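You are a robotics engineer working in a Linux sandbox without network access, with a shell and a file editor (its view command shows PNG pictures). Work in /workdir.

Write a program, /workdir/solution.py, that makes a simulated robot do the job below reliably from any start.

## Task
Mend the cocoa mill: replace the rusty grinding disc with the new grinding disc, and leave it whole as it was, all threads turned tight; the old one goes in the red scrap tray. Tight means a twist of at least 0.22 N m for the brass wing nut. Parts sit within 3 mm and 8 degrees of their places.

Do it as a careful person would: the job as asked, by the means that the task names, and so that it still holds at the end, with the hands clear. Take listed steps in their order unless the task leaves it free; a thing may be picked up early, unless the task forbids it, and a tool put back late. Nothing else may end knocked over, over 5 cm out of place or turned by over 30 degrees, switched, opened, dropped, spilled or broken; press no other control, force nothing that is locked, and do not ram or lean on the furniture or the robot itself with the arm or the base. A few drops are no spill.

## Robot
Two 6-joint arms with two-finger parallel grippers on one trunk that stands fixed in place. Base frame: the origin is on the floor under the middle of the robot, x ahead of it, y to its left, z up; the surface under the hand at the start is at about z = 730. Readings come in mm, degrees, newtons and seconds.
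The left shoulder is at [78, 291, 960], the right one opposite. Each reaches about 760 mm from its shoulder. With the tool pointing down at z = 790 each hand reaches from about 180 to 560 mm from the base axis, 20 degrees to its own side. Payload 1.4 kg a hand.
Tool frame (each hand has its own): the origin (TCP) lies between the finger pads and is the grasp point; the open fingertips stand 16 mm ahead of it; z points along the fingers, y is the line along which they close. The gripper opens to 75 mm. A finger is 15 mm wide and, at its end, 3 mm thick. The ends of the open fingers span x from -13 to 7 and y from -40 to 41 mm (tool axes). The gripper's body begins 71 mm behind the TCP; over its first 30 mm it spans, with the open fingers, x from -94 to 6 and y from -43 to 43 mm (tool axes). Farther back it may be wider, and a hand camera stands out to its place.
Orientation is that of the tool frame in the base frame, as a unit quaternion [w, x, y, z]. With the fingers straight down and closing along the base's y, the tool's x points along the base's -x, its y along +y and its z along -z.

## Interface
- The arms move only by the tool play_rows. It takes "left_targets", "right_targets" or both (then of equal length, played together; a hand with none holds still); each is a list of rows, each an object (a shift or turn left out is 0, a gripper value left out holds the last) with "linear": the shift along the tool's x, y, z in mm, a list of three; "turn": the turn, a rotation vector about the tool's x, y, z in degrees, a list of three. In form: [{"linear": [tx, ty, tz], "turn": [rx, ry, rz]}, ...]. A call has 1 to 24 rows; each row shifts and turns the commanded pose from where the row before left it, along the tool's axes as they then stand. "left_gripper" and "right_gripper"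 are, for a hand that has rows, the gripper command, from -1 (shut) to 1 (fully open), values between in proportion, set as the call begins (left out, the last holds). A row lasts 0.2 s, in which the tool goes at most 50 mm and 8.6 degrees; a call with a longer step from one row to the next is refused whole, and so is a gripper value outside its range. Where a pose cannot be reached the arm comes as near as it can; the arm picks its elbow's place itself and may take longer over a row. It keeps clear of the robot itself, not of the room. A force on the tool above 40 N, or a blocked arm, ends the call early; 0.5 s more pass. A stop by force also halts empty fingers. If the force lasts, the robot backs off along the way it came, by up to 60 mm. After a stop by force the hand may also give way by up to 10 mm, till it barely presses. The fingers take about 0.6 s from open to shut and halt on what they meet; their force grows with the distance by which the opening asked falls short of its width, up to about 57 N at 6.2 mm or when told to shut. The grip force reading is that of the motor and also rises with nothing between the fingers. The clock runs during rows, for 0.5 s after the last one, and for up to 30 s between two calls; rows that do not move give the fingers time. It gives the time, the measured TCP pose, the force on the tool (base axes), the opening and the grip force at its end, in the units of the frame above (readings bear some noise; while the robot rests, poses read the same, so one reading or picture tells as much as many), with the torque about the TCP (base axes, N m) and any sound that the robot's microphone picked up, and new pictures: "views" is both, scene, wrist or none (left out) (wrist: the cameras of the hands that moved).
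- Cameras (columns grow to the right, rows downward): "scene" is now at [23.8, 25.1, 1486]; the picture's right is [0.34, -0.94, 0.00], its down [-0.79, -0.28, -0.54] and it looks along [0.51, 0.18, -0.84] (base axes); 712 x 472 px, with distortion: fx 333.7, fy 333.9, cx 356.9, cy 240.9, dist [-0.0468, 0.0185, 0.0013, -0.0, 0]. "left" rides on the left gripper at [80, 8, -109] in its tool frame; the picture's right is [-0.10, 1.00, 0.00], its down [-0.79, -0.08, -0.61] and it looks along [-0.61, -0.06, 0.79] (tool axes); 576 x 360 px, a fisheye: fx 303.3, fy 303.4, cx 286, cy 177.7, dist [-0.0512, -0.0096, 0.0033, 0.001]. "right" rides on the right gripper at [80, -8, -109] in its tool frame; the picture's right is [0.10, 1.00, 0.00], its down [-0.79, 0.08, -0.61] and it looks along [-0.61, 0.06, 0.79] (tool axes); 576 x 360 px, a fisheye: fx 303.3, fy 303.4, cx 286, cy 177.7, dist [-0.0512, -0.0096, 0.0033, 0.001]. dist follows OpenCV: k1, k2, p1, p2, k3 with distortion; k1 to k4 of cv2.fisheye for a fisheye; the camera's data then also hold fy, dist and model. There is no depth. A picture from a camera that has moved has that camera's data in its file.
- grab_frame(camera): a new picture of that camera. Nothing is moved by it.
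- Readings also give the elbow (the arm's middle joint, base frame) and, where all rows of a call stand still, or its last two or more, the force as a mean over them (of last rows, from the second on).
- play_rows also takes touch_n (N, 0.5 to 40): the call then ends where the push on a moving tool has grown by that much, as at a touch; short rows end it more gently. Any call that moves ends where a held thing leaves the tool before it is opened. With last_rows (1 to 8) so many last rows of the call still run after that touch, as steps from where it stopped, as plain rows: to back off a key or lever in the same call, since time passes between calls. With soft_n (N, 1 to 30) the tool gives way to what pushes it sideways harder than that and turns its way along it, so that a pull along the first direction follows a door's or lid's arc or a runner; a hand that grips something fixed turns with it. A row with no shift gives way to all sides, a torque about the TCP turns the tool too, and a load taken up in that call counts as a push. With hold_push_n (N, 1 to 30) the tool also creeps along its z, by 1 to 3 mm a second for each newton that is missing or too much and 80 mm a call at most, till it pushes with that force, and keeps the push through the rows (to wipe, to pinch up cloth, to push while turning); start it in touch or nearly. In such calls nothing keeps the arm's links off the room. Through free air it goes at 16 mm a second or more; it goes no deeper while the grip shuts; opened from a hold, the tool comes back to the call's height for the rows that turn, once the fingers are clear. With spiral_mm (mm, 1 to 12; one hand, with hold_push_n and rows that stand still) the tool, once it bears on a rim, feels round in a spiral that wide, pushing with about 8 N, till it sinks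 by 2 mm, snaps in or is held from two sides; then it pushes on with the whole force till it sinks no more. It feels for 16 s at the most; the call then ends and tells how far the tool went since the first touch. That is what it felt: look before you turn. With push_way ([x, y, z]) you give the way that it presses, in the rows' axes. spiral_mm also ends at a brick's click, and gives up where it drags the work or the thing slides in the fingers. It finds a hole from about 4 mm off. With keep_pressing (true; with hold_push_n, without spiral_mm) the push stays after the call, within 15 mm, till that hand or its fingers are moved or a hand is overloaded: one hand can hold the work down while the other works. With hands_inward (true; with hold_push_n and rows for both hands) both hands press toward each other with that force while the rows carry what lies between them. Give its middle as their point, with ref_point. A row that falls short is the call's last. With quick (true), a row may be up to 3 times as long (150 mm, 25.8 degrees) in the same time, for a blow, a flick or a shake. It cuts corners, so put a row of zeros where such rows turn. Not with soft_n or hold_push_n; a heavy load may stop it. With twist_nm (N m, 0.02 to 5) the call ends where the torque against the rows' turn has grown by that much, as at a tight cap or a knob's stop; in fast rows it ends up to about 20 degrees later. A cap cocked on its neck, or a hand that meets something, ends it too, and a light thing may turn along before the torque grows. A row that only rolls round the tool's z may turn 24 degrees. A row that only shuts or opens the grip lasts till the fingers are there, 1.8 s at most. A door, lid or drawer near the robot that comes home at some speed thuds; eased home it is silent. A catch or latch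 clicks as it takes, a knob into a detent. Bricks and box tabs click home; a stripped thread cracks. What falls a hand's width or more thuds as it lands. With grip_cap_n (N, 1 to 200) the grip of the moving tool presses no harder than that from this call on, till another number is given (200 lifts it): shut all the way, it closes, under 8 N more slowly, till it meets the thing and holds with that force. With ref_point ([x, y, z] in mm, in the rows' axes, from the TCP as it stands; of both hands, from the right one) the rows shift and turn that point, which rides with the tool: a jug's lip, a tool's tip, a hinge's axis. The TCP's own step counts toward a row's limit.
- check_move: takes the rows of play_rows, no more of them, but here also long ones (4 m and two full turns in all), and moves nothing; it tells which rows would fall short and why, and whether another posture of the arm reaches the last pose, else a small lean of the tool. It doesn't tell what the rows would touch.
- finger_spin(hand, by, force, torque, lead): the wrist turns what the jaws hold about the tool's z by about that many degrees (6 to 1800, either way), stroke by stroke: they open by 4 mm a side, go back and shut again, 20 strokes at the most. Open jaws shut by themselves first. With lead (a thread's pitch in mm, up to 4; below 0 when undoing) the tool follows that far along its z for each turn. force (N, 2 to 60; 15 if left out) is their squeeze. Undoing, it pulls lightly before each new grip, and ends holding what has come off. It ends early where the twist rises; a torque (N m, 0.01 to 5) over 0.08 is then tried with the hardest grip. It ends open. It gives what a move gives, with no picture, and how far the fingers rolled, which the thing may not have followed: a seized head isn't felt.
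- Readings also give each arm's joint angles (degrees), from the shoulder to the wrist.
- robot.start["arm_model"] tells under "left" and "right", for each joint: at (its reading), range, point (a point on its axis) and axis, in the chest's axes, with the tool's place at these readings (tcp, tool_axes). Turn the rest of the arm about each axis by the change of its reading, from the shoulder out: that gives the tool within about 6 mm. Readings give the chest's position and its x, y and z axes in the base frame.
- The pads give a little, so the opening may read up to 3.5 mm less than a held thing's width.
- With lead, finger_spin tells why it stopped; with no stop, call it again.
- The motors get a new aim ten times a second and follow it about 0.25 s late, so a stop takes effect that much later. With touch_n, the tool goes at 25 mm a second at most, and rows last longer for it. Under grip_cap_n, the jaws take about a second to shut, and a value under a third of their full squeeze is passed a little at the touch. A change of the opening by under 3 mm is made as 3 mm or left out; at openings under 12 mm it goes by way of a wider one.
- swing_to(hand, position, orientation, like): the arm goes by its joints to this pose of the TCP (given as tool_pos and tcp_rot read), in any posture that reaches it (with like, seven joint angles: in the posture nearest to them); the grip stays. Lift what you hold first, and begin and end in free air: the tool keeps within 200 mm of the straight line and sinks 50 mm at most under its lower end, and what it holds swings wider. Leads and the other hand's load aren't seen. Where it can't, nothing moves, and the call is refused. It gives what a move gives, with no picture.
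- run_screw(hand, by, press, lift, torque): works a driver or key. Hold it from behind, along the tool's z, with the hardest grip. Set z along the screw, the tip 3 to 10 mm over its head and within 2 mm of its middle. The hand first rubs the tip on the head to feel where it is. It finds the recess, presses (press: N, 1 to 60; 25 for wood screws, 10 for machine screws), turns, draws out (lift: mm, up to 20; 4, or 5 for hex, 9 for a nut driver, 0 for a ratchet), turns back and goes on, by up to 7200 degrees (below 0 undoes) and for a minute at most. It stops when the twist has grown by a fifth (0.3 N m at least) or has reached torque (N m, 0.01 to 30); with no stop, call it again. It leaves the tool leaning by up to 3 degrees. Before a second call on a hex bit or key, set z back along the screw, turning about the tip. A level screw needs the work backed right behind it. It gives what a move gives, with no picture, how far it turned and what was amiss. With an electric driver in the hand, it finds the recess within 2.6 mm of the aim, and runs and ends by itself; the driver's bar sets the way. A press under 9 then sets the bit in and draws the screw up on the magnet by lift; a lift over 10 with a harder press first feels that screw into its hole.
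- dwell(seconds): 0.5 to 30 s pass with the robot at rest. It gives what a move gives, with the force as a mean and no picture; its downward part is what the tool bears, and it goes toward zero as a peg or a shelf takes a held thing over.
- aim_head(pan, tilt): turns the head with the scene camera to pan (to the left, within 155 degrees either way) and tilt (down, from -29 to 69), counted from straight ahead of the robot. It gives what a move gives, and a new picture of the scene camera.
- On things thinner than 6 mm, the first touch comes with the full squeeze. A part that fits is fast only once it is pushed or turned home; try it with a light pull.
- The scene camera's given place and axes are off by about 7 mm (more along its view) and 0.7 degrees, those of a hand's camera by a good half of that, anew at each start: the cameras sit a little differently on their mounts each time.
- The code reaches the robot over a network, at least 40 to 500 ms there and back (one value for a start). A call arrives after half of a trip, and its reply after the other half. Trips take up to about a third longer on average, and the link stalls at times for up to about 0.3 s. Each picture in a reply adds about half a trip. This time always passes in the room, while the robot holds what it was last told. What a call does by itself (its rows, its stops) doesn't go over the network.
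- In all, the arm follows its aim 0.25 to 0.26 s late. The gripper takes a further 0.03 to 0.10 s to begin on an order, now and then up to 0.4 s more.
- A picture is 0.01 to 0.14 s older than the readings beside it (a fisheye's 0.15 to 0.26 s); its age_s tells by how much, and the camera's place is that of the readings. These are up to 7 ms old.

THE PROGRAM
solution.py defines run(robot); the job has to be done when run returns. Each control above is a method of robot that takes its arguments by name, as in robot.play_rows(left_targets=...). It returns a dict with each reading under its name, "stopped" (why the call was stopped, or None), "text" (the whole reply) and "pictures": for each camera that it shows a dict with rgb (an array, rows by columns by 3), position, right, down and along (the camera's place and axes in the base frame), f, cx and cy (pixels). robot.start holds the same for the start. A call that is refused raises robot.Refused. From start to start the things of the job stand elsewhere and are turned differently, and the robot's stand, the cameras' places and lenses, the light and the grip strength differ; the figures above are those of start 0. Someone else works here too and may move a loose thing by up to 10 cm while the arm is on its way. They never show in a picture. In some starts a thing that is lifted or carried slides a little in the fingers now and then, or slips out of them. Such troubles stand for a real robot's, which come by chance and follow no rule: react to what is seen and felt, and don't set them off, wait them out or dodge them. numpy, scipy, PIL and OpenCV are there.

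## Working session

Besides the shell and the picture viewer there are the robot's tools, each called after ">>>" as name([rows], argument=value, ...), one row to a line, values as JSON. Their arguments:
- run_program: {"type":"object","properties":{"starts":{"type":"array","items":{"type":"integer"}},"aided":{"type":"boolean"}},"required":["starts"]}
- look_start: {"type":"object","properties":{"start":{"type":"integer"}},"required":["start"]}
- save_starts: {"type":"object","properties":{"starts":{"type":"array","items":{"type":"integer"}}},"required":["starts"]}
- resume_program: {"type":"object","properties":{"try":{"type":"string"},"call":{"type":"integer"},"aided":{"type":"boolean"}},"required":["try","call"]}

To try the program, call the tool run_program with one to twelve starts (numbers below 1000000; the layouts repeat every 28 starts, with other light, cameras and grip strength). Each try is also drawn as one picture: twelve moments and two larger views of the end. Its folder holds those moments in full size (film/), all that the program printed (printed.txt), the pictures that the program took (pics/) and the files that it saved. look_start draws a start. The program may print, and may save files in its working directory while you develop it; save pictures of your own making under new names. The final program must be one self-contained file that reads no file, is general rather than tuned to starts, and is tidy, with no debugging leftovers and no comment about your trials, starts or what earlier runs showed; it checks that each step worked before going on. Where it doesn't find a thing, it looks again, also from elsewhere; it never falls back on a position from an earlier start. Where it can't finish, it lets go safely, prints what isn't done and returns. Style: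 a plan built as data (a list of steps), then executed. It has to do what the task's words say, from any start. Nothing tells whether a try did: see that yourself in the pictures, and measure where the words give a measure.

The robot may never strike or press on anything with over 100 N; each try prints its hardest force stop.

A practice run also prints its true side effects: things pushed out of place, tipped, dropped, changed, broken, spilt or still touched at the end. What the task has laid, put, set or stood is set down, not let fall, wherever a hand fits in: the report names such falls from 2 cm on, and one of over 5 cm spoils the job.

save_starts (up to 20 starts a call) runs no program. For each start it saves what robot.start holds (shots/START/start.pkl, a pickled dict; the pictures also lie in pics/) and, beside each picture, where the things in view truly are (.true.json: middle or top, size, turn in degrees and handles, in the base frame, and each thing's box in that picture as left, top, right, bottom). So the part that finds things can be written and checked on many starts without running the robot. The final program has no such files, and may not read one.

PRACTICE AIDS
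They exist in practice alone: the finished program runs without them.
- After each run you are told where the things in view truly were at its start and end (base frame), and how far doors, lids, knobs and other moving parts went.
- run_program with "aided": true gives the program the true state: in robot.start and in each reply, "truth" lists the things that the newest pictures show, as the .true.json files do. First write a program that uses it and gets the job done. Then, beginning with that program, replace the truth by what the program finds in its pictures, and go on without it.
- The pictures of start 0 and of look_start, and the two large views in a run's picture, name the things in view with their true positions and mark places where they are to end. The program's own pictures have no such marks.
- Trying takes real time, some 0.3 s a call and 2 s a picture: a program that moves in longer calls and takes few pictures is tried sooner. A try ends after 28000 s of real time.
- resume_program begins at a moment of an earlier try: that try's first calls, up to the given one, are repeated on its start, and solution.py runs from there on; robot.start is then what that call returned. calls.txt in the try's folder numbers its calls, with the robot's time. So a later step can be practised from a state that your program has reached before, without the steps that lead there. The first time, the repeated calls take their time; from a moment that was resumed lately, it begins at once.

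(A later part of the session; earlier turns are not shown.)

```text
truly, parts that move: pink gift box left inner wall turns from 90 (shut) to 0 (open) degrees: 0 at the start, 0 to 0 on the way, 0 at the end; pink gift box left wall top turns from 90 (shut) to 0 (open) degrees: 0 at the start, 0 to 0 on the way, 0 at the end; pink gift box left outer wall turns from 90 (shut) to 0 (open) degrees: -0 at the start, -0 to -0 on the way, -0 at the end; pink gift box left front ear turns from 90 (shut) to 0 (open) degrees: -0 at the start, -0 to -0 on the way, -0 at the end; pink gift box left back ear turns from 90 (shut) to 0 (open) degrees: 0 at the start, 0 to 0 on the way, 0 at the end; pink gift box left lid wing turns from 90 (shut) to 0 (open) degrees: 0 at the start, 0 to 0 on the way, 0 at the end; pink gift box front wall turns from 90 (shut) to 0 (open) degrees: 0 at the start, 0 to 0 on the way, 0 at the end; pink gift box back wall turns from 90 (shut) to 0 (open) degrees: -0 at the start, -0 to -0 on the way, -0 at the end
The mill is mended.

start 38: the program ran to its end; ended at 1678 s after 835 calls; force stops 0; side effects: none; picture: runs/042_start38/film.png
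truly, at the start (base frame, mm): new grinding disc middle [508.0, -184.0, 742.0], turned 164.0 degrees; mill bridge middle [390.0, -89.0, 819.0], turned -90.0 degrees; brass wing nut middle [390.0, -25.0, 830.0], turned -90.0 degrees; brass wing nut middle [390.0, -153.0, 830.0], turned -90.0 degrees; rusty grinding disc middle [390.0, -89.0, 788.0], turned -90.0 degrees; red scrap tray top [390.0, 86.0, 734.0], turned -90.0 degrees; quince paste middle [290.0, -319.0, 739.0], turned 174.0 degrees; red scrap tray middle [390.0, 86.0, 741.0], turned -90.0 degrees; amaranth bar middle [430.0, -329.0, 739.0], turned -173.0 degrees; pink gift box left inner wall middle [320.0, -396.0, 731.0], turned to 0.0 degrees (shut 90.0, open 0.0); pink gift box left wall top middle [320.0, -424.0, 731.0], turned to 0.0 degrees (shut 90.0, open 0.0); pink gift box left outer wall middle [320.0, -452.0, 731.0], turned to -0.0 degrees (shut 90.0, open 0.0); pink gift box left front ear middle [242.0, -457.0, 731.0], turned to -0.0 degrees (shut 90.0, open 0.0); pink gift box left back ear middle [398.0, -457.0, 731.0], turned to 0.0 degrees (shut 90.0, open 0.0); pink gift box left lid wing middle [480.0, -467.0, 731.0], turned to 0.0 degrees (shut 90.0, open 0.0); pink gift box middle [320.0, -564.0, 731.0], turned -90.0 degrees
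truly, at the end (base frame, mm): new grinding disc middle [390.0, -89.0, 788.0], turned -175.0 degrees; mill bridge middle [391.0, -89.0, 819.0], turned -90.0 degrees; brass wing nut middle [390.0, -25.0, 830.0], turned 167.0 degrees; brass wing nut middle [390.0, -153.0, 830.0], turned 70.0 degrees; rusty grinding disc middle [392.0, 90.0, 746.0], turned -73.0 degrees; red scrap tray top [390.0, 86.0, 734.0], turned -90.0 degrees; quince paste middle [290.0, -319.0, 739.0], turned 174.0 degrees; pink gift box left inner wall middle [320.0, -396.0, 731.0], turned to 0.0 degrees (shut 90.0, open 0.0); pink gift box left wall top middle [320.0, -424.0, 731.0], turned to 0.0 degrees (shut 90.0, open 0.0); pink gift box left front ear middle [242.0, -457.0, 731.0], turned to -0.0 degrees (shut 90.0, open 0.0); pink gift box left outer wall middle [320.0, -452.0, 731.0], turned to -0.0 degrees (shut 90.0, open 0.0); pink gift box left back ear middle [398.0, -457.0, 731.0], turned to 0.0 degrees (shut 90.0, open 0.0); amaranth bar middle [430.0, -329.0, 739.0], turned -173.0 degrees; pink gift box front wall middle [241.0, -564.0, 731.0], turned to 0.0 degrees (shut 90.0, open 0.0); pink gift box middle [320.0, -564.0, 731.0], turned -90.0 degrees; pink gift box back wall middle [399.0, -564.0, 731.0], turned to -0.0 degrees (shut 90.0, open 0.0)
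truly, parts that move: pink gift box left inner wall turns from 90 (shut) to 0 (open) degrees: 0 at the start, 0 to 0 on the way, 0 at the end; pink gift box left wall top turns from 90 (shut) to 0 (open) degrees: 0 at the start, 0 to 0 on the way, 0 at the end; pink gift box left outer wall turns from 90 (shut) to 0 (open) degrees: -0 at the start, -0 to -0 on the way, -0 at the end; pink gift box left front ear turns from 90 (shut) to 0 (open) degrees: -0 at the start, -0 to -0 on the way, -0 at the end; pink gift box left back ear turns from 90 (shut) to 0 (open) degrees: 0 at the start, 0 to 0 on the way, 0 at the end; pink gift box left lid wing turns from 90 (shut) to 0 (open) degrees: 0 at the start, 0 to 0 on the way, 0 at the end; pink gift box front wall turns from 90 (shut) to 0 (open) degrees: 0 at the start, 0 to 0 on the way, 0 at the end; pink gift box back wall turns from 90 (shut) to 0 (open) degrees: -0 at the start, -0 to -0 on the way, -0 at the end
Could not screw on the second wing nut: the second wing nut is not to be seen where it was
The mill is mended.

start 44: the program ran to its end; ended at 1682 s after 827 calls; force stops 0; side effects: none; picture: runs/042_start44/film.png
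truly, at the start (base frame, mm): new grinding disc middle [572.0, -167.0, 742.0], turned -77.0 degrees; mill bridge middle [440.0, -39.0, 819.0], turned -90.0 degrees; brass wing nut middle [440.0, 25.0, 830.0], turned -90.0 degrees; brass wing nut middle [440.0, -103.0, 830.0], turned -90.0 degrees; rusty grinding disc middle [440.0, -39.0, 788.0], turned -90.0 degrees; red scrap tray top [440.0, 136.0, 734.0], turned -90.0 degrees; quince paste middle [340.0, -269.0, 739.0], turned 174.0 degrees; red scrap tray middle [440.0, 136.0, 741.0], turned -90.0 degrees; pink gift box left inner wall middle [370.0, -346.0, 731.0], turned to 0.0 degrees (shut 90.0, open 0.0); amaranth bar middle [480.0, -279.0, 739.0], turned -173.0 degrees; pink gift box left wall top middle [370.0, -374.0, 731.0], turned to 0.0 degrees (shut 90.0, open 0.0); pink gift box left front ear middle [292.0, -407.0, 731.0], turned to -0.0 degrees (shut 90.0, open 0.0); pink gift box left outer wall middle [370.0, -402.0, 731.0], turned to -0.0 degrees (shut 90.0, open 0.0); pink gift box left back ear middle [448.0, -407.0, 731.0], turned to 0.0 degrees (shut 90.0, open 0.0); pink gift box front wall middle [291.0, -514.0, 731.0], turned to 0.0 degrees (shut 90.0, open 0.0); pink gift box left lid wing middle [530.0, -417.0, 731.0], turned to 0.0 degrees (shut 90.0, open 0.0)
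truly, at the end (base frame, mm): new grinding disc middle [440.0, -39.0, 788.0], turned -87.0 degrees; mill bridge middle [440.0, -40.0, 819.0], turned -90.0 degrees; brass wing nut middle [440.0, 25.0, 830.0], turned 11.0 degrees; brass wing nut middle [440.0, -103.0, 830.0], turned 71.0 degrees; rusty grinding disc middle [442.0, 134.0, 746.0], turned -78.0 degrees; red scrap tray top [440.0, 136.0, 734.0], turned -90.0 degrees; pink gift box left front ear middle [292.0, -407.0, 731.0], turned to -0.0 degrees (shut 90.0, open 0.0); pink gift box left outer wall middle [370.0, -402.0, 731.0], turned to -0.0 degrees (shut 90.0, open 0.0); pink gift box left wall top middle [370.0, -374.0, 731.0], turned to 0.0 degrees (shut 90.0, open 0.0); pink gift box front wall middle [291.0, -514.0, 731.0], turned to 0.0 degrees (shut 90.0, open 0.0); pink gift box left inner wall middle [370.0, -346.0, 731.0], turned to 0.0 degrees (shut 90.0, open 0.0); quince paste middle [340.0, -269.0, 739.0], turned 174.0 degrees; pink gift box middle [370.0, -514.0, 731.0], turned -90.0 degrees; pink gift box left back ear middle [448.0, -407.0, 731.0], turned to 0.0 degrees (shut 90.0, open 0.0); pink gift box back wall middle [449.0, -514.0, 731.0], turned to -0.0 degrees (shut 90.0, open 0.0); pink gift box right front ear middle [292.0, -621.0, 731.0], turned to -0.0 degrees (shut 90.0, open 0.0)
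truly, parts that move: pink gift box left inner wall turns from 90 (shut) to 0 (open) degrees: 0 at the start, 0 to 0 on the way, 0 at the end; pink gift box left wall top turns from 90 (shut) to 0 (open) degrees: 0 at the start, 0 to 0 on the way, 0 at the end; pink gift box left front ear turns from 90 (shut) to 0 (open) degrees: -0 at the start, -0 to -0 on the way, -0 at the end; pink gift box left outer wall turns from 90 (shut) to 0 (open) degrees: -0 at the start, -0 to -0 on the way, -0 at the end; pink gift box left back ear turns from 90 (shut) to 0 (open) degrees: 0 at the start, 0 to 0 on the way, 0 at the end; pink gift box front wall turns from 90 (shut) to 0 (open) degrees: 0 at the start, 0 to 0 on the way, 0 at the end; pink gift box left lid wing turns from 90 (shut) to 0 (open) degrees: 0 at the start, 0 to 0 on the way, 0 at the end; pink gift box right front ear turns from 90 (shut) to 0 (open) degrees: -0 at the start, -0 to -0 on the way, -0 at the end
The mill is mended.

start 45: the program ran to its end; ended at 1809 s after 824 calls; force stops 0; side effects: none; picture: runs/042_start45/film.png
truly, at the start (base frame, mm): new grinding disc middle [579.0, -180.0, 742.0], turned -171.0 degrees; mill bridge middle [440.0, 11.0, 819.0], turned -90.0 degrees; brass wing nut middle [440.0, 75.0, 830.0], turned -90.0 degrees; brass wing nut middle [440.0, -53.0, 830.0], turned -90.0 degrees; rusty grinding disc middle [440.0, 11.0, 788.0], turned -90.0 degrees; red scrap tray top [440.0, 186.0, 734.0], turned -90.0 degrees; quince paste middle [340.0, -219.0, 739.0], turned 174.0 degrees; red scrap tray middle [440.0, 186.0, 741.0], turned -90.0 degrees; pink gift box left inner wall middle [370.0, -296.0, 731.0], turned to 0.0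 degrees (shut 90.0, open 0.0); pink gift box left wall top middle [370.0, -324.0, 731.0], turned to 0.0 degrees (shut 90.0, open 0.0); amaranth bar middle [480.0, -229.0, 739.0], turned -173.0 degrees; pink gift box left front ear middle [292.0, -357.0, 731.0], turned to -0.0 degrees (shut 90.0, open 0.0); pink gift box left outer wall middle [370.0, -352.0, 731.0], turned to -0.0 degrees (shut 90.0, open 0.0); pink gift box left back ear middle [448.0, -357.0, 731.0], turned to 0.0 degrees (shut 90.0, open 0.0); pink gift box front wall middle [291.0, -464.0, 731.0], turned to 0.0 degrees (shut 90.0, open 0.0); pink gift box left lid wing middle [530.0, -367.0, 731.0], turned to 0.0 degrees (shut 90.0, open 0.0)
truly, at the end (base frame, mm): new grinding disc middle [440.0, 11.0, 788.0], turned -95.0 degrees; mill bridge middle [440.0, 11.0, 819.0], turned -91.0 degrees; brass wing nut middle [440.0, 75.0, 830.0], turned 16.0 degrees; brass wing nut middle [440.0, -53.0, 830.0], turned 78.0 degrees; rusty grinding disc middle [439.0, 186.0, 746.0], turned -71.0 degrees; red scrap tray top [440.0, 186.0, 734.0], turned -90.0 degrees; pink gift box left front ear middle [292.0, -357.0, 731.0], turned to -0.0 degrees (shut 90.0, open 0.0); pink gift box front wall middle [291.0, -464.0, 731.0], turned to 0.0 degrees (shut 90.0, open 0.0); pink gift box left outer wall middle [370.0, -352.0, 731.0], turned to -0.0 degrees (shut 90.0, open 0.0); pink gift box left wall top middle [370.0, -324.0, 731.0], turned to 0.0 degrees (shut 90.0, open 0.0); pink gift box middle [370.0, -464.0, 731.0], turned -90.0 degrees; pink gift box left inner wall middle [370.0, -296.0, 731.0], turned to 0.0 degrees (shut 90.0, open 0.0); pink gift box right front ear middle [292.0, -571.0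, 731.0], turned to -0.0 degrees (shut 90.0, open 0.0); quince paste middle [340.0, -219.0, 739.0], turned 174.0 degrees; pink gift box left back ear middle [448.0, -357.0, 731.0], turned to 0.0 degrees (shut 90.0, open 0.0); pink gift box back wall middle [450.0, -464.0, 731.0], turned to -0.0 degrees (shut 90.0, open 0.0)
truly, parts that move: pink gift box left inner wall turns from 90 (shut) to 0 (open) degrees: 0 at the start, 0 to 0 on the way, 0 at the end; pink gift box left wall top turns from 90 (shut) to 0 (open) degrees: 0 at the start, 0 to 0 on the way, 0 at the end; pink gift box left front ear turns from 90 (shut) to 0 (open) degrees: -0 at the start, -0 to -0 on the way, -0 at the end; pink gift box left outer wall turns from 90 (shut) to 0 (open) degrees: -0 at the start, -0 to -0 on the way, -0 at the end; pink gift box left back ear turns from 90 (shut) to 0 (open) degrees: 0 at the start, 0 to 0 on the way, 0 at the end; pink gift box front wall turns from 90 (shut) to 0 (open) degrees: 0 at the start, 0 to 0 on the way, 0 at the end; pink gift box left lid wing turns from 90 (shut) to 0 (open) degrees: 0 at the start, 0 to 0 on the way, 0 at the end; pink gift box right front ear turns from 90 (shut) to 0 (open) degrees: -0 at the start, -0 to -0 on the way, -0 at the end
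The mill is mended.

start 47: the program ran to its end; ended at 1660 s after 831 calls; force stops 0; side effects: none; picture: runs/042_start47/film.png
truly, at the start (base frame, mm): new grinding disc middle [530.0, -136.0, 742.0], turned 143.0 degrees; mill bridge middle [390.0, -89.0, 819.0], turned -90.0 degrees; brass wing nut middle [390.0, -25.0, 830.0], turned -90.0 degrees; brass wing nut middle [390.0, -153.0, 830.0], turned -90.0 degrees; rusty grinding disc middle [390.0, -89.0, 788.0], turned -90.0 degrees; red scrap tray top [390.0, 86.0, 734.0], turned -90.0 degrees; quince paste middle [290.0, -319.0, 739.0], turned 174.0 degrees; red scrap tray middle [390.0, 86.0, 741.0], turned -90.0 degrees; amaranth bar middle [430.0, -329.0, 739.0], turned -173.0 degrees; pink gift box left inner wall middle [320.0, -396.0, 731.0], turned to 0.0 degrees (shut 90.0, open 0.0); pink gift box left wall top middle [320.0, -424.0, 731.0], turned to 0.0 degrees (shut 90.0, open 0.0); pink gift box left outer wall middle [320.0, -452.0, 731.0], turned to -0.0 degrees (shut 90.0, open 0.0); pink gift box left front ear middle [242.0, -457.0, 731.0], turned to -0.0 degrees (shut 90.0, open 0.0); pink gift box left back ear middle [398.0, -457.0, 731.0], turned to 0.0 degrees (shut 90.0, open 0.0); pink gift box left lid wing middle [480.0, -467.0, 731.0], turned to 0.0 degrees (shut 90.0, open 0.0); pink gift box middle [320.0, -564.0, 731.0], turned -90.0 degrees
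truly, at the end (base frame, mm): new grinding disc middle [390.0, -89.0, 788.0], turned -178.0 degrees; mill bridge middle [390.0, -89.0, 819.0], turned -90.0 degrees; brass wing nut middle [390.0, -25.0, 830.0], turned -95.0 degrees; brass wing nut middle [390.0, -153.0, 830.0], turned -47.0 degrees; rusty grinding disc middle [390.0, 92.0, 746.0], turned -74.0 degrees; red scrap tray top [390.0, 86.0, 734.0], turned -90.0 degrees; quince paste middle [290.0, -319.0, 739.0], turned 174.0 degrees; pink gift box left inner wall middle [320.0, -396.0, 731.0], turned to 0.0 degrees (shut 90.0, open 0.0); pink gift box left front ear middle [242.0, -457.0, 731.0], turned to -0.0 degrees (shut 90.0, open 0.0); pink gift box left wall top middle [320.0, -424.0, 731.0], turned to 0.0 degrees (shut 90.0, open 0.0); pink gift box left outer wall middle [320.0, -452.0, 731.0], turned to -0.0 degrees (shut 90.0, open 0.0); pink gift box left back ear middle [398.0, -457.0, 731.0], turned to 0.0 degrees (shut 90.0, open 0.0); pink gift box front wall middle [241.0, -564.0, 731.0], turned to 0.0 degrees (shut 90.0, open 0.0); amaranth bar middle [430.0, -329.0, 739.0], turned -173.0 degrees; pink gift box middle [320.0, -564.0, 731.0], turned -90.0 degrees; pink gift box back wall middle [399.0, -564.0, 731.0], turned to -0.0 degrees (shut 90.0, open 0.0)
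truly, parts that move: pink gift box left inner wall turns from 90 (shut) to 0 (open) degrees: 0 at the start, 0 to 0 on the way, 0 at the end; pink gift box left wall top turns from 90 (shut) to 0 (open) degrees: 0 at the start, 0 to 0 on the way, 0 at the end; pink gift box left outer wall turns from 90 (shut) to 0 (open) degrees: -0 at the start, -0 to -0 on the way, -0 at the end; pink gift box left front ear turns from 90 (shut) to 0 (open) degrees: -0 at the start, -0 to -0 on the way, -0 at the end; pink gift box left back ear turns from 90 (shut) to 0 (open) degrees: 0 at the start, 0 to 0 on the way, 0 at the end; pink gift box left lid wing turns from 90 (shut) to 0 (open) degrees: 0 at the start, 0 to 0 on the way, 0 at the end; pink gift box front wall turns from 90 (shut) to 0 (open) degrees: 0 at the start, 0 to 0 on the way, 0 at the end; pink gift box back wall turns from 90 (shut) to 0 (open) degrees: -0 at the start, -0 to -0 on the way, -0 at the end
The mill is mended.

start 48: the program ran to its end; ended at 1684 s after 768 calls; force stops 0; side effects: none; picture: runs/042_start48/film.png
truly, at the start (base frame, mm): new grinding disc middle [528.0, -118.0, 742.0], turned 83.0 degrees; mill bridge middle [390.0, 11.0, 819.0], turned -90.0 degrees; brass wing nut middle [390.0, 75.0, 830.0], turned -90.0 degrees; brass wing nut middle [390.0, -53.0, 830.0], turned -90.0 degrees; rusty grinding disc middle [390.0, 11.0, 788.0], turned -90.0 degrees; red scrap tray top [390.0, 186.0, 734.0], turned -90.0 degrees; quince paste middle [290.0, -219.0, 739.0], turned 174.0 degrees; red scrap tray middle [390.0, 186.0, 741.0], turned -90.0 degrees; amaranth bar middle [430.0, -229.0, 739.0], turned -173.0 degrees; pink gift box left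 inner wall middle [320.0, -296.0, 731.0], turned to 0.0 degrees (shut 90.0, open 0.0); pink gift box left wall top middle [320.0, -324.0, 731.0], turned to 0.0 degrees (shut 90.0, open 0.0); pink gift box left outer wall middle [320.0, -352.0, 731.0], turned to -0.0 degrees (shut 90.0, open 0.0); pink gift box left front ear middle [242.0, -357.0, 731.0], turned to -0.0 degrees (shut 90.0, open 0.0); pink gift box left back ear middle [398.0, -357.0, 731.0], turned to 0.0 degrees (shut 90.0, open 0.0); pink gift box left lid wing middle [480.0, -367.0, 731.0], turned to 0.0 degrees (shut 90.0, open 0.0); pink gift box middle [320.0, -464.0, 731.0], turned -90.0 degrees
truly, at the end (base frame, mm): new grinding disc middle [390.0, 11.0, 788.0], turned 93.0 degrees; mill bridge middle [390.0, 11.0, 819.0], turned -90.0 degrees; brass wing nut middle [390.0, 75.0, 830.0], turned 13.0 degrees; brass wing nut middle [390.0, -53.0, 830.0], turned -101.0 degrees; rusty grinding disc middle [391.0, 183.0, 746.0], turned -68.0 degrees; red scrap tray top [390.0, 186.0, 734.0], turned -90.0 degrees; pink gift box left front ear middle [242.0, -357.0, 731.0], turned to -0.0 degrees (shut 90.0, open 0.0); pink gift box front wall middle [241.0, -464.0, 731.0], turned to 0.0 degrees (shut 90.0, open 0.0); pink gift box left outer wall middle [320.0, -352.0, 731.0], turned to -0.0 degrees (shut 90.0, open 0.0); pink gift box middle [320.0, -464.0, 731.0], turned -90.0 degrees; pink gift box left wall top middle [320.0, -324.0, 731.0], turned to 0.0 degrees (shut 90.0, open 0.0); pink gift box left inner wall middle [320.0, -296.0, 731.0], turned to 0.0 degrees (shut 90.0, open 0.0); pink gift box left back ear middle [398.0, -357.0, 731.0], turned to 0.0 degrees (shut 90.0, open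 0.0); pink gift box back wall middle [400.0, -464.0, 731.0], turned to -0.0 degrees (shut 90.0, open 0.0); pink gift box right front ear middle [242.0, -571.0, 731.0], turned to -0.0 degrees (shut 90.0, open 0.0); quince paste middle [290.0, -219.0, 739.0], turned 174.0 degrees
truly, parts that move: pink gift box left inner wall turns from 90 (shut) to 0 (open) degrees: 0 at the start, 0 to 0 on the way, 0 at the end; pink gift box left wall top turns from 90 (shut) to 0 (open) degrees: 0 at the start, 0 to 0 on the way, 0 at the end; pink gift box left outer wall turns from 90 (shut) to 0 (open) degrees: -0 at the start, -0 to -0 on the way, -0 at the end; pink gift box left front ear turns from 90 (shut) to 0 (open) degrees: -0 at the start, -0 to -0 on the way, -0 at the end; pink gift box left back ear turns from 90 (shut) to 0 (open) degrees: 0 at the start, 0 to 0 on the way, 0 at the end; pink gift box left lid wing turns from 90 (shut) to 0 (open) degrees: 0 at the start, 0 to 0 on the way, 0 at the end; pink gift box front wall turns from 90 (shut) to 0 (open) degrees: 0 at the start, 0 to 0 on the way, 0 at the end; pink gift box back wall turns from 90 (shut) to 0 (open) degrees: -0 at the start, -0 to -0 on the way, -0 at the end
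The mill is mended.

start 51: the program ran to its end; ended at 1990 s after 810 calls; force stops 0; side effects: none; picture: runs/042_start51/film.png
truly, at the start (base frame, mm): new grinding disc middle [537.0, -296.0, 742.0], turned -40.0 degrees; mill bridge middle [390.0, -89.0, 819.0], turned -90.0 degrees; brass wing nut middle [390.0, -25.0, 830.0], turned -90.0 degrees; brass wing nut middle [390.0, -153.0, 830.0], turned -90.0 degrees; rusty grinding disc middle [390.0, -89.0, 788.0], turned -90.0 degrees; red scrap tray top [390.0, 86.0, 734.0], turned -90.0 degrees; quince paste middle [290.0, -319.0, 739.0], turned 174.0 degrees; red scrap tray middle [390.0, 86.0, 741.0], turned -90.0 degrees; amaranth bar middle [430.0, -329.0, 739.0], turned -173.0 degrees; pink gift box left inner wall middle [320.0, -396.0, 731.0], turned to 0.0 degrees (shut 90.0, open 0.0); pink gift box left wall top middle [320.0, -424.0, 731.0], turned to 0.0 degrees (shut 90.0, open 0.0); pink gift box left outer wall middle [320.0, -452.0, 731.0], turned to -0.0 degrees (shut 90.0, open 0.0); pink gift box left back ear middle [398.0, -457.0, 731.0], turned to 0.0 degrees (shut 90.0, open 0.0); pink gift box left front ear middle [242.0, -457.0, 731.0], turned to -0.0 degrees (shut 90.0, open 0.0); pink gift box left lid wing middle [480.0, -467.0, 731.0], turned to 0.0 degrees (shut 90.0, open 0.0); pink gift box middle [320.0, -564.0, 731.0], turned -90.0 degrees
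truly, at the end (base frame, mm): new grinding disc middle [390.0, -89.0, 788.0], turned 5.0 degrees; mill bridge middle [390.0, -90.0, 819.0], turned -90.0 degrees; brass wing nut middle [390.0, -25.0, 830.0], turned -96.0 degrees; brass wing nut middle [390.0, -153.0, 830.0], turned 67.0 degrees; rusty grinding disc middle [390.0, 85.0, 746.0], turned -72.0 degrees; red scrap tray top [390.0, 86.0, 734.0], turned -90.0 degrees; quince paste middle [290.0, -319.0, 739.0], turned 174.0 degrees; pink gift box left front ear middle [242.0, -457.0, 731.0], turned to -0.0 degrees (shut 90.0, open 0.0); pink gift box left inner wall middle [320.0, -396.0, 731.0], turned to 0.0 degrees (shut 90.0, open 0.0); pink gift box left wall top middle [320.0, -424.0, 731.0], turned to 0.0 degrees (shut 90.0, open 0.0); pink gift box left outer wall middle [320.0, -452.0, 731.0], turned to -0.0 degrees (shut 90.0, open 0.0); pink gift box left back ear middle [398.0, -457.0, 731.0], turned to 0.0 degrees (shut 90.0, open 0.0); pink gift box front wall middle [241.0, -564.0, 731.0], turned to 0.0 degrees (shut 90.0, open 0.0); amaranth bar middle [430.0, -329.0, 739.0], turned -173.0 degrees; pink gift box middle [320.0, -564.0, 731.0], turned -90.0 degrees; pink gift box back wall middle [399.0, -564.0, 731.0], turned to -0.0 degrees (shut 90.0, open 0.0)
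truly, parts that move: pink gift box left inner wall turns from 90 (shut) to 0 (open) degrees: 0 at the start, 0 to 0 on the way, 0 at the end; pink gift box left wall top turns from 90 (shut) to 0 (open) degrees: 0 at the start, 0 to 0 on the way, 0 at the end; pink gift box left outer wall turns from 90 (shut) to 0 (open) degrees: -0 at the start, -0 to -0 on the way, -0 at the end; pink gift box left back ear turns from 90 (shut) to 0 (open) degrees: 0 at the start, 0 to 0 on the way, 0 at the end; pink gift box left front ear turns from 90 (shut) to 0 (open) degrees: -0 at the start, -0 to -0 on the way, -0 at the end; pink gift box left lid wing turns from 90 (shut) to 0 (open) degrees: 0 at the start, 0 to 0 on the way, 0 at the end; pink gift box front wall turns from 90 (shut) to 0 (open) degrees: 0 at the start, 0 to 0 on the way, 0 at the end; pink gift box back wall turns from 90 (shut) to 0 (open) degrees: -0 at the start, -0 to -0 on the way, -0 at the end
The mill is mended.

start 53: the program ran to its end; ended at 1983 s after 821 calls; force stops 0; side effects: none; picture: runs/042_start53/film.png
truly, at the start (base frame, mm): new grinding disc middle [502.0, -214.0, 742.0], turned -161.0 degrees; mill bridge middle [390.0, -89.0, 819.0], turned -90.0 degrees; brass wing nut middle [390.0, -25.0, 830.0], turned -90.0 degrees; brass wing nut middle [390.0, -153.0, 830.0], turned -90.0 degrees; rusty grinding disc middle [390.0, -89.0, 788.0], turned -90.0 degrees; red scrap tray top [390.0, 86.0, 734.0], turned -90.0 degrees; red scrap tray middle [390.0, 86.0, 741.0], turned -90.0 degrees; quince paste middle [290.0, -319.0, 739.0], turned 174.0 degrees; amaranth bar middle [430.0, -329.0, 739.0], turned -173.0 degrees; pink gift box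 left inner wall middle [320.0, -396.0, 731.0], turned to 0.0 degrees (shut 90.0, open 0.0); pink gift box left wall top middle [320.0, -424.0, 731.0], turned to 0.0 degrees (shut 90.0, open 0.0); pink gift box left outer wall middle [320.0, -452.0, 731.0], turned to -0.0 degrees (shut 90.0, open 0.0); pink gift box left front ear middle [242.0, -457.0, 731.0], turned to -0.0 degrees (shut 90.0, open 0.0); pink gift box left back ear middle [398.0, -457.0, 731.0], turned to 0.0 degrees (shut 90.0, open 0.0); pink gift box left lid wing middle [480.0, -467.0, 731.0], turned to 0.0 degrees (shut 90.0, open 0.0)
truly, at the end (base frame, mm): new grinding disc middle [390.0, -89.0, 788.0], turned -85.0 degrees; mill bridge middle [390.0, -88.0, 819.0], turned -90.0 degrees; brass wing nut middle [390.0, -25.0, 830.0], turned -94.0 degrees; brass wing nut middle [390.0, -153.0, 830.0], turned 67.0 degrees; rusty grinding disc middle [390.0, 90.0, 746.0], turned -73.0 degrees; red scrap tray top [390.0, 86.0, 734.0], turned -90.0 degrees; quince paste middle [290.0, -319.0, 739.0], turned 174.0 degrees; pink gift box left inner wall middle [320.0, -396.0, 731.0], turned to 0.0 degrees (shut 90.0, open 0.0); pink gift box left front ear middle [242.0, -457.0, 731.0], turned to -0.0 degrees (shut 90.0, open 0.0); pink gift box left wall top middle [320.0, -424.0, 731.0], turned to 0.0 degrees (shut 90.0, open 0.0); pink gift box left outer wall middle [320.0, -452.0, 731.0], turned to -0.0 degrees (shut 90.0, open 0.0); pink gift box left back ear middle [398.0, -457.0, 731.0], turned to 0.0 degrees (shut 90.0, open 0.0); amaranth bar middle [430.0, -329.0, 739.0], turned -173.0 degrees; pink gift box front wall middle [241.0, -564.0, 731.0], turned to 0.0 degrees (shut 90.0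, open 0.0); pink gift box middle [320.0, -564.0, 731.0], turned -90.0 degrees; pink gift box back wall middle [399.0, -564.0, 731.0], turned to -0.0 degrees (shut 90.0, open 0.0)
truly, parts that move: pink gift box left inner wall turns from 90 (shut) to 0 (open) degrees: 0 at the start, 0 to 0 on the way, 0 at the end; pink gift box left wall top turns from 90 (shut) to 0 (open) degrees: 0 at the start, 0 to 0 on the way, 0 at the end; pink gift box left outer wall turns from 90 (shut) to 0 (open) degrees: -0 at the start, -0 to -0 on the way, -0 at the end; pink gift box left front ear turns from 90 (shut) to 0 (open) degrees: -0 at the start, -0 to -0 on the way, -0 at the end; pink gift box left back ear turns from 90 (shut) to 0 (open) degrees: 0 at the start, 0 to 0 on the way, 0 at the end; pink gift box left lid wing turns from 90 (shut) to 0 (open) degrees: 0 at the start, 0 to 0 on the way, 0 at the end; pink gift box front wall turns from 90 (shut) to 0 (open) degrees: 0 at the start, 0 to 0 on the way, 0 at the end; pink gift box back wall turns from 90 (shut) to 0 (open) degrees: -0 at the start, -0 to -0 on the way, -0 at the end
Could not put the new disc on the spindle: stopped in row 4 (right hand): the held thing left the tool; the commanded pose is now the measured one
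The mill is mended.

start 54: the program ran to its end; ended at 1659 s after 815 calls; force stops 0; side effects: none; picture: runs/042_start54/film.png
truly, at the start (base frame, mm): new grinding disc middle [509.0, -222.0, 742.0], turned 2.0 degrees; mill bridge middle [390.0, -89.0, 819.0], turned -90.0 degrees; brass wing nut middle [390.0, -25.0, 830.0], turned -90.0 degrees; brass wing nut middle [390.0, -153.0, 830.0], turned -90.0 degrees; rusty grinding disc middle [390.0, -89.0, 788.0], turned -90.0 degrees; red scrap tray top [398.0, 73.0, 734.0], turned 85.0 degrees; pink gift box left front ear middle [242.0, -457.0, 731.0], turned to -0.0 degrees (shut 90.0, open 0.0); pink gift box front wall middle [241.0, -564.0, 731.0], turned to 0.0 degrees (shut 90.0, open 0.0); pink gift box left outer wall middle [320.0, -452.0, 731.0], turned to -0.0 degrees (shut 90.0, open 0.0); pink gift box middle [320.0, -564.0, 731.0], turned -90.0 degrees; pink gift box left wall top middle [320.0, -424.0, 731.0], turned to 0.0 degrees (shut 90.0, open 0.0); red scrap tray middle [398.0, 73.0, 741.0], turned 85.0 degrees; pink gift box left inner wall middle [320.0, -396.0, 731.0], turned to 0.0 degrees (shut 90.0, open 0.0); pink gift box right front ear middle [242.0, -671.0, 731.0], turned to -0.0 degrees (shut 90.0, open 0.0); pink gift box left back ear middle [398.0, -457.0, 731.0], turned to 0.0 degrees (shut 90.0, open 0.0); quince paste middle [290.0, -319.0, 739.0], turned 174.0 degrees
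truly, at the end (base frame, mm): new grinding disc middle [390.0, -89.0, 788.0], turned 3.0 degrees; mill bridge middle [390.0, -88.0, 819.0], turned -90.0 degrees; brass wing nut middle [390.0, -25.0, 830.0], turned -95.0 degrees; brass wing nut middle [390.0, -153.0, 830.0], turned 68.0 degrees; rusty grinding disc middle [400.0, 76.0, 746.0], turned -73.0 degrees; red scrap tray top [398.0, 73.0, 734.0], turned 85.0 degrees; quince paste middle [290.0, -319.0, 739.0], turned 174.0 degrees; pink gift box left inner wall middle [320.0, -396.0, 731.0], turned to 0.0 degrees (shut 90.0, open 0.0); pink gift box left wall top middle [320.0, -424.0, 731.0], turned to 0.0 degrees (shut 90.0, open 0.0); pink gift box left front ear middle [242.0, -457.0, 731.0], turned to -0.0 degrees (shut 90.0, open 0.0); pink gift box left outer wall middle [320.0, -452.0, 731.0], turned to -0.0 degrees (shut 90.0, open 0.0); pink gift box left back ear middle [398.0, -457.0, 731.0], turned to 0.0 degrees (shut 90.0, open 0.0); amaranth bar middle [430.0, -329.0, 739.0], turned -173.0 degrees; pink gift box front wall middle [241.0, -564.0, 731.0], turned to 0.0 degrees (shut 90.0, open 0.0); pink gift box middle [320.0, -564.0, 731.0], turned -90.0 degrees; pink gift box back wall middle [399.0, -564.0, 731.0], turned to -0.0 degrees (shut 90.0, open 0.0)
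truly, parts that move: pink gift box left front ear turns from 90 (shut) to 0 (open) degrees: -0 at the start, -0 to -0 on the way, -0 at the end; pink gift box front wall turns from 90 (shut) to 0 (open) degrees: 0 at the start, 0 to 0 on the way, 0 at the end; pink gift box left outer wall turns from 90 (shut) to 0 (open) degrees: -0 at the start, -0 to -0 on the way, -0 at the end; pink gift box left wall top turns from 90 (shut) to 0 (open) degrees: 0 at the start, 0 to 0 on the way, 0 at the end; pink gift box left inner wall turns from 90 (shut) to 0 (open) degrees: 0 at the start, 0 to 0 on the way, 0 at the end; pink gift box right front ear turns from 90 (shut) to 0 (open) degrees: -0 at the start, -0 to -0 on the way, -0 at the end; pink gift box left back ear turns from 90 (shut) to 0 (open) degrees: 0 at the start, 0 to 0 on the way, 0 at the end; pink gift box back wall turns from 90 (shut) to 0 (open) degrees: -0 at the start, -0 to -0 on the way, -0 at the end
The mill is mended.

start 56: the program ran to its end; ended at 1639 s after 806 calls; force stops 0; side effects: none; picture: runs/042_start56/film.png
truly, at the start (base frame, mm): new grinding disc middle [585.0, -25.0, 742.0], turned 112.0 degrees; mill bridge middle [440.0, 61.0, 819.0], turned -90.0 degrees; brass wing nut middle [440.0, 125.0, 830.0], turned -90.0 degrees; brass wing nut middle [440.0, -3.0, 830.0], turned -90.0 degrees; rusty grinding disc middle [440.0, 61.0, 788.0], turned -90.0 degrees; red scrap tray top [440.0, 236.0, 734.0], turned -90.0 degrees; quince paste middle [340.0, -169.0, 739.0], turned 174.0 degrees; red scrap tray middle [440.0, 236.0, 741.0], turned -90.0 degrees; pink gift box left inner wall middle [370.0, -246.0, 731.0], turned to 0.0 degrees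 (shut 90.0, open 0.0); pink gift box left wall top middle [370.0, -274.0, 731.0], turned to 0.0 degrees (shut 90.0, open 0.0); pink gift box left front ear middle [292.0, -307.0, 731.0], turned to -0.0 degrees (shut 90.0, open 0.0); amaranth bar middle [480.0, -179.0, 739.0], turned -173.0 degrees; pink gift box left outer wall middle [370.0, -302.0, 731.0], turned to -0.0 degrees (shut 90.0, open 0.0); pink gift box left back ear middle [448.0, -307.0, 731.0], turned to 0.0 degrees (shut 90.0, open 0.0); pink gift box front wall middle [291.0, -414.0, 731.0], turned to 0.0 degrees (shut 90.0, open 0.0); pink gift box middle [370.0, -414.0, 731.0], turned -90.0 degrees
truly, at the end (base frame, mm): new grinding disc middle [440.0, 61.0, 788.0], turned 93.0 degrees; mill bridge middle [441.0, 61.0, 819.0], turned -90.0 degrees; brass wing nut middle [440.0, 125.0, 830.0], turned -74.0 degrees; brass wing nut middle [440.0, -3.0, 830.0], turned -167.0 degrees; rusty grinding disc middle [444.0, 235.0, 746.0], turned -68.0 degrees; red scrap tray top [440.0, 236.0, 734.0], turned -90.0 degrees; pink gift box front wall middle [291.0, -414.0, 731.0], turned to 0.0 degrees (shut 90.0, open 0.0); pink gift box left front ear middle [292.0, -307.0, 731.0], turned to -0.0 degrees (shut 90.0, open 0.0); pink gift box middle [370.0, -414.0, 731.0], turned -90.0 degrees; pink gift box right front ear middle [292.0, -521.0, 731.0], turned to -0.0 degrees (shut 90.0, open 0.0); pink gift box left outer wall middle [370.0, -302.0, 731.0], turned to -0.0 degrees (shut 90.0, open 0.0); pink gift box left wall top middle [370.0, -274.0, 731.0], turned to 0.0 degrees (shut 90.0, open 0.0); pink gift box right outer wall middle [370.0, -526.0, 731.0], turned to -0.0 degrees (shut 90.0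, open 0.0); pink gift box left inner wall middle [370.0, -246.0, 731.0], turned to 0.0 degrees (shut 90.0, open 0.0); pink gift box back wall middle [450.0, -414.0, 731.0], turned to -0.0 degrees (shut 90.0, open 0.0); pink gift box right wall top middle [370.0, -554.0, 731.0], turned to 0.0 degrees (shut 90.0, open 0.0)
truly, parts that move: pink gift box left inner wall turns from 90 (shut) to 0 (open) degrees: 0 at the start, 0 to 0 on the way, 0 at the end; pink gift box left wall top turns from 90 (shut) to 0 (open) degrees: 0 at the start, 0 to 0 on the way, 0 at the end; pink gift box left front ear turns from 90 (shut) to 0 (open) degrees: -0 at the start, -0 to -0 on the way, -0 at the end; pink gift box left outer wall turns from 90 (shut) to 0 (open) degrees: -0 at the start, -0 to -0 on the way, -0 at the end; pink gift box left back ear turns from 90 (shut) to 0 (open) degrees: 0 at the start, 0 to 0 on the way, 0 at the end; pink gift box front wall turns from 90 (shut) to 0 (open) degrees: 0 at the start, 0 to 0 on the way, 0 at the end; pink gift box right front ear turns from 90 (shut) to 0 (open) degrees: -0 at the start, -0 to -0 on the way, -0 at the end; pink gift box right outer wall turns from 90 (shut) to 0 (open) degrees: -0 at the start, -0 to -0 on the way, -0 at the end
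The mill is mended.
```

```bash
cd /workdir && grep -v twist runs/042_start34/dev.txt | sed -n '/== step 3/,$p' | cut -c1-170 | head -30; ls runs/042_start34/ runs/042_start34/pics | tail -22 | tr '\n' ' '; grep -h bears runs/042_*/dev.txt | awk '{print $(NF-2)}' | sort | uniq -c | tr '\n' ' '; cat src/e_models.py
```

```text
== step 3 take off the bridge call 260
 take 267 bridge right swivel -39 (10,) [397.3 -32.8 796. ] 
Could not take off the bridge: stopped in row 6 (right hand): the held thing left the tool; the commanded pose is now the measured one
   at call 282
  review scrap tray 0.89
  review new disc 0.67
  review first wing nut 0.69
  review second wing nut 0.57
  hunt 294 bridge [ 318.6 -169.7  747.6] | 1.16 0.66 2188 0.64 [ 341.1 -144.9  733.4] tilt 63 True
Could not take off the bridge: there is no way to take the bridge
   at call 299
  review scrap tray 0.88
  review new disc 0.67
  review first wing nut 0.69
  review second wing nut 0.60
Could not take off the bridge: there is no way to take the bridge
   at call 303
  review scrap tray 0.88
  review new disc 0.67
  review first wing nut 0.69
  review second wing nut 0.61
Could not take off the bridge: there is no way to take the bridge
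   at call 307
  review scrap tray 0.89
  review new disc 0.67
  review first wing nut 0.69
  review second wing nut 0.61
Could not take off the bridge: there is no way to take the bridge
   at call 311
  review scrap tray 0.88
363_scene.json 363_scene.png 364_scene.json 364_scene.png 365_scene.json 365_scene.png 366_scene.json 366_scene.png 367_scene.json 367_scene.png 368_scene.json 368_scene.png 369_scene.json 369_scene.png 370_scene.json 370_scene.png 371_scene.json 371_scene.png 372_scene.json 372_scene.png 373_scene.json 373_scene.png       2 0.32       8 0.33       4 0.34       6 0.35       8 0.36       5 0.38 

# The parts, each in its own frame: millimetres, z up, the origin in the middle of its foot.
TABLE_Z = 730.0
STUD_Y, STUD_TOP, POST_TOP, BAR_TOP, STONE_TOP, SPINDLE_TOP, TRAY_FLOOR = 64.0, 97.0, 66.0, 89.0, 46.0, 60.0, 4.0
PLATE, HUB = 5.5, 30.0   # a disc's thickness, and the width of its hub


def wing(side):
    a = np.arange(16) * np.pi / 8
    edge = [(7, 3), (7, 11), *zip(15.2 + 6.1 * np.cos(a), 17 + 6.1 * np.sin(a))]
    return Solid([(x, side * y, z) for x in (-2.1, 2.1) for y, z in edge], "brass")


def disc_of(material):
    return [lathe([(45, 0), (45, PLATE)], material, sides=72), lathe([(HUB / 2, PLATE), (HUB / 2, 24)], material)]


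def squares(sections, material, rounding=0.0):
    """A solid through squares, each given by its half width and height."""
    arc = np.radians([0, 30, 60, 90])
    return Solid([(a * (half - rounding * (1 - np.cos(t))), b * (half - rounding * (1 - np.sin(t))), z)
                  for half, z in sections for a in (1, -1) for b in (1, -1) for t in arc], material)


NUT = [lathe([(9, 0), (9, 11)], "brass", bores=[ring(4.2, 11, sides=16)]), wing(1), wing(-1)]
TRAY_SHELL = [squares([(61, 0), (62, 21)], "red", rounding=8)]
TRAY = [box((-61, 61), (-61, 61), (0, TRAY_FLOOR), "red")] + [
    box(*sides, (0, 21), "red") for wall in ((59, 62), (-62, -59)) for sides in ((wall, (-58, 58)), ((-58, 58), wall))]
BRIDGE = [box((-11, 11), (-75, 75), (11, 23), "steel", bores=[ring(4.5, 23, y, 16) for y in (STUD_Y, -STUD_Y)]),
          lathe([(11.4, 35.3), (11.4, 46)], "steel"),
          lathe([(7, 23), (7, 35.3)], "steel", sides=12, traced=False)]
MILL = [box((-59.7, 59.7), (-75, 75), (0, 14), "wood"),
        lathe([(28, 14), (47, 39.8), (45, 45.4)], "steel", sides=72),
        squares([(6, 45), (6, 57.3), (3.6, SPINDLE_TOP - 0.5)], "steel"),
        Solid(np.vstack([ring(r, x, sides=24)[:, ::-1] + 21.3 * UP for r, x in ((10.8, 40), (19.3, 84))]), "steel")]
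for _y in (STUD_Y, -STUD_Y):
    BRIDGE += [lathe([(9.5, 0), (9.5, 11)], "steel", _y)]
    MILL += [box((-12, 12), np.sign(_y) * np.array([75, 98]), (0, 1.6), "steel"),
             box((-8.5, 8.5), np.sign(_y) * np.array([40, 60]), (26, 38.4), "steel"),
             lathe([(9.4, 23), (9.4, POST_TOP)], "steel", _y),
             lathe([(3.9, POST_TOP), (3.9, STUD_TOP - 1), (3.1, STUD_TOP)], "steel", _y, sides=24)]


def fingers(width):
    """The gripper in the tool's frame."""
    sections = [(14.6, 5.7, -6.3, 0.1, 2.8), (-9.5, 4.9, -24.5, 0.0, 7.5),
                (-41.0, 6.1, -62.1, 4.4, 19.1), (-57.0, 6.1, -90.0, 4.4, 25.0)]
    solids = []
    for side in (1, -1):
        cuts = [[(x, side * (width / 2 + y), z)
                 for x, y in ((front, inner), (back, inner), (front, outer), (back, min(outer, 8)))]
                for z, front, back, inner, outer in sections]
        solids += [Solid(cuts[k] + cuts[k + 1], "finger", traced=k < 2) for k in range(3)]
    return solids + [box((-94, 7), (-60, 60), (-120, -57), "finger", traced=False)]


def placed(solids, T):
    """Copies of the solids, moved by T."""
    out = [copy.copy(solid) for solid in solids]
    for s in out:
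        normals = s.planes[:, :3] @ T[:3, :3].T
        s.planes = np.c_[normals, s.planes[:, 3] - normals @ T[:3, 3]]
        s.middle, s.corners = apply(T, s.middle), apply(T, s.corners)
        turned = s.edges[:, 3:12].reshape(-1, 3) @ T[:3, :3].T
        s.edges = np.c_[apply(T, s.edges[:, :3]), turned.reshape(-1, 9), s.edges[:, 12]]
    return out
```

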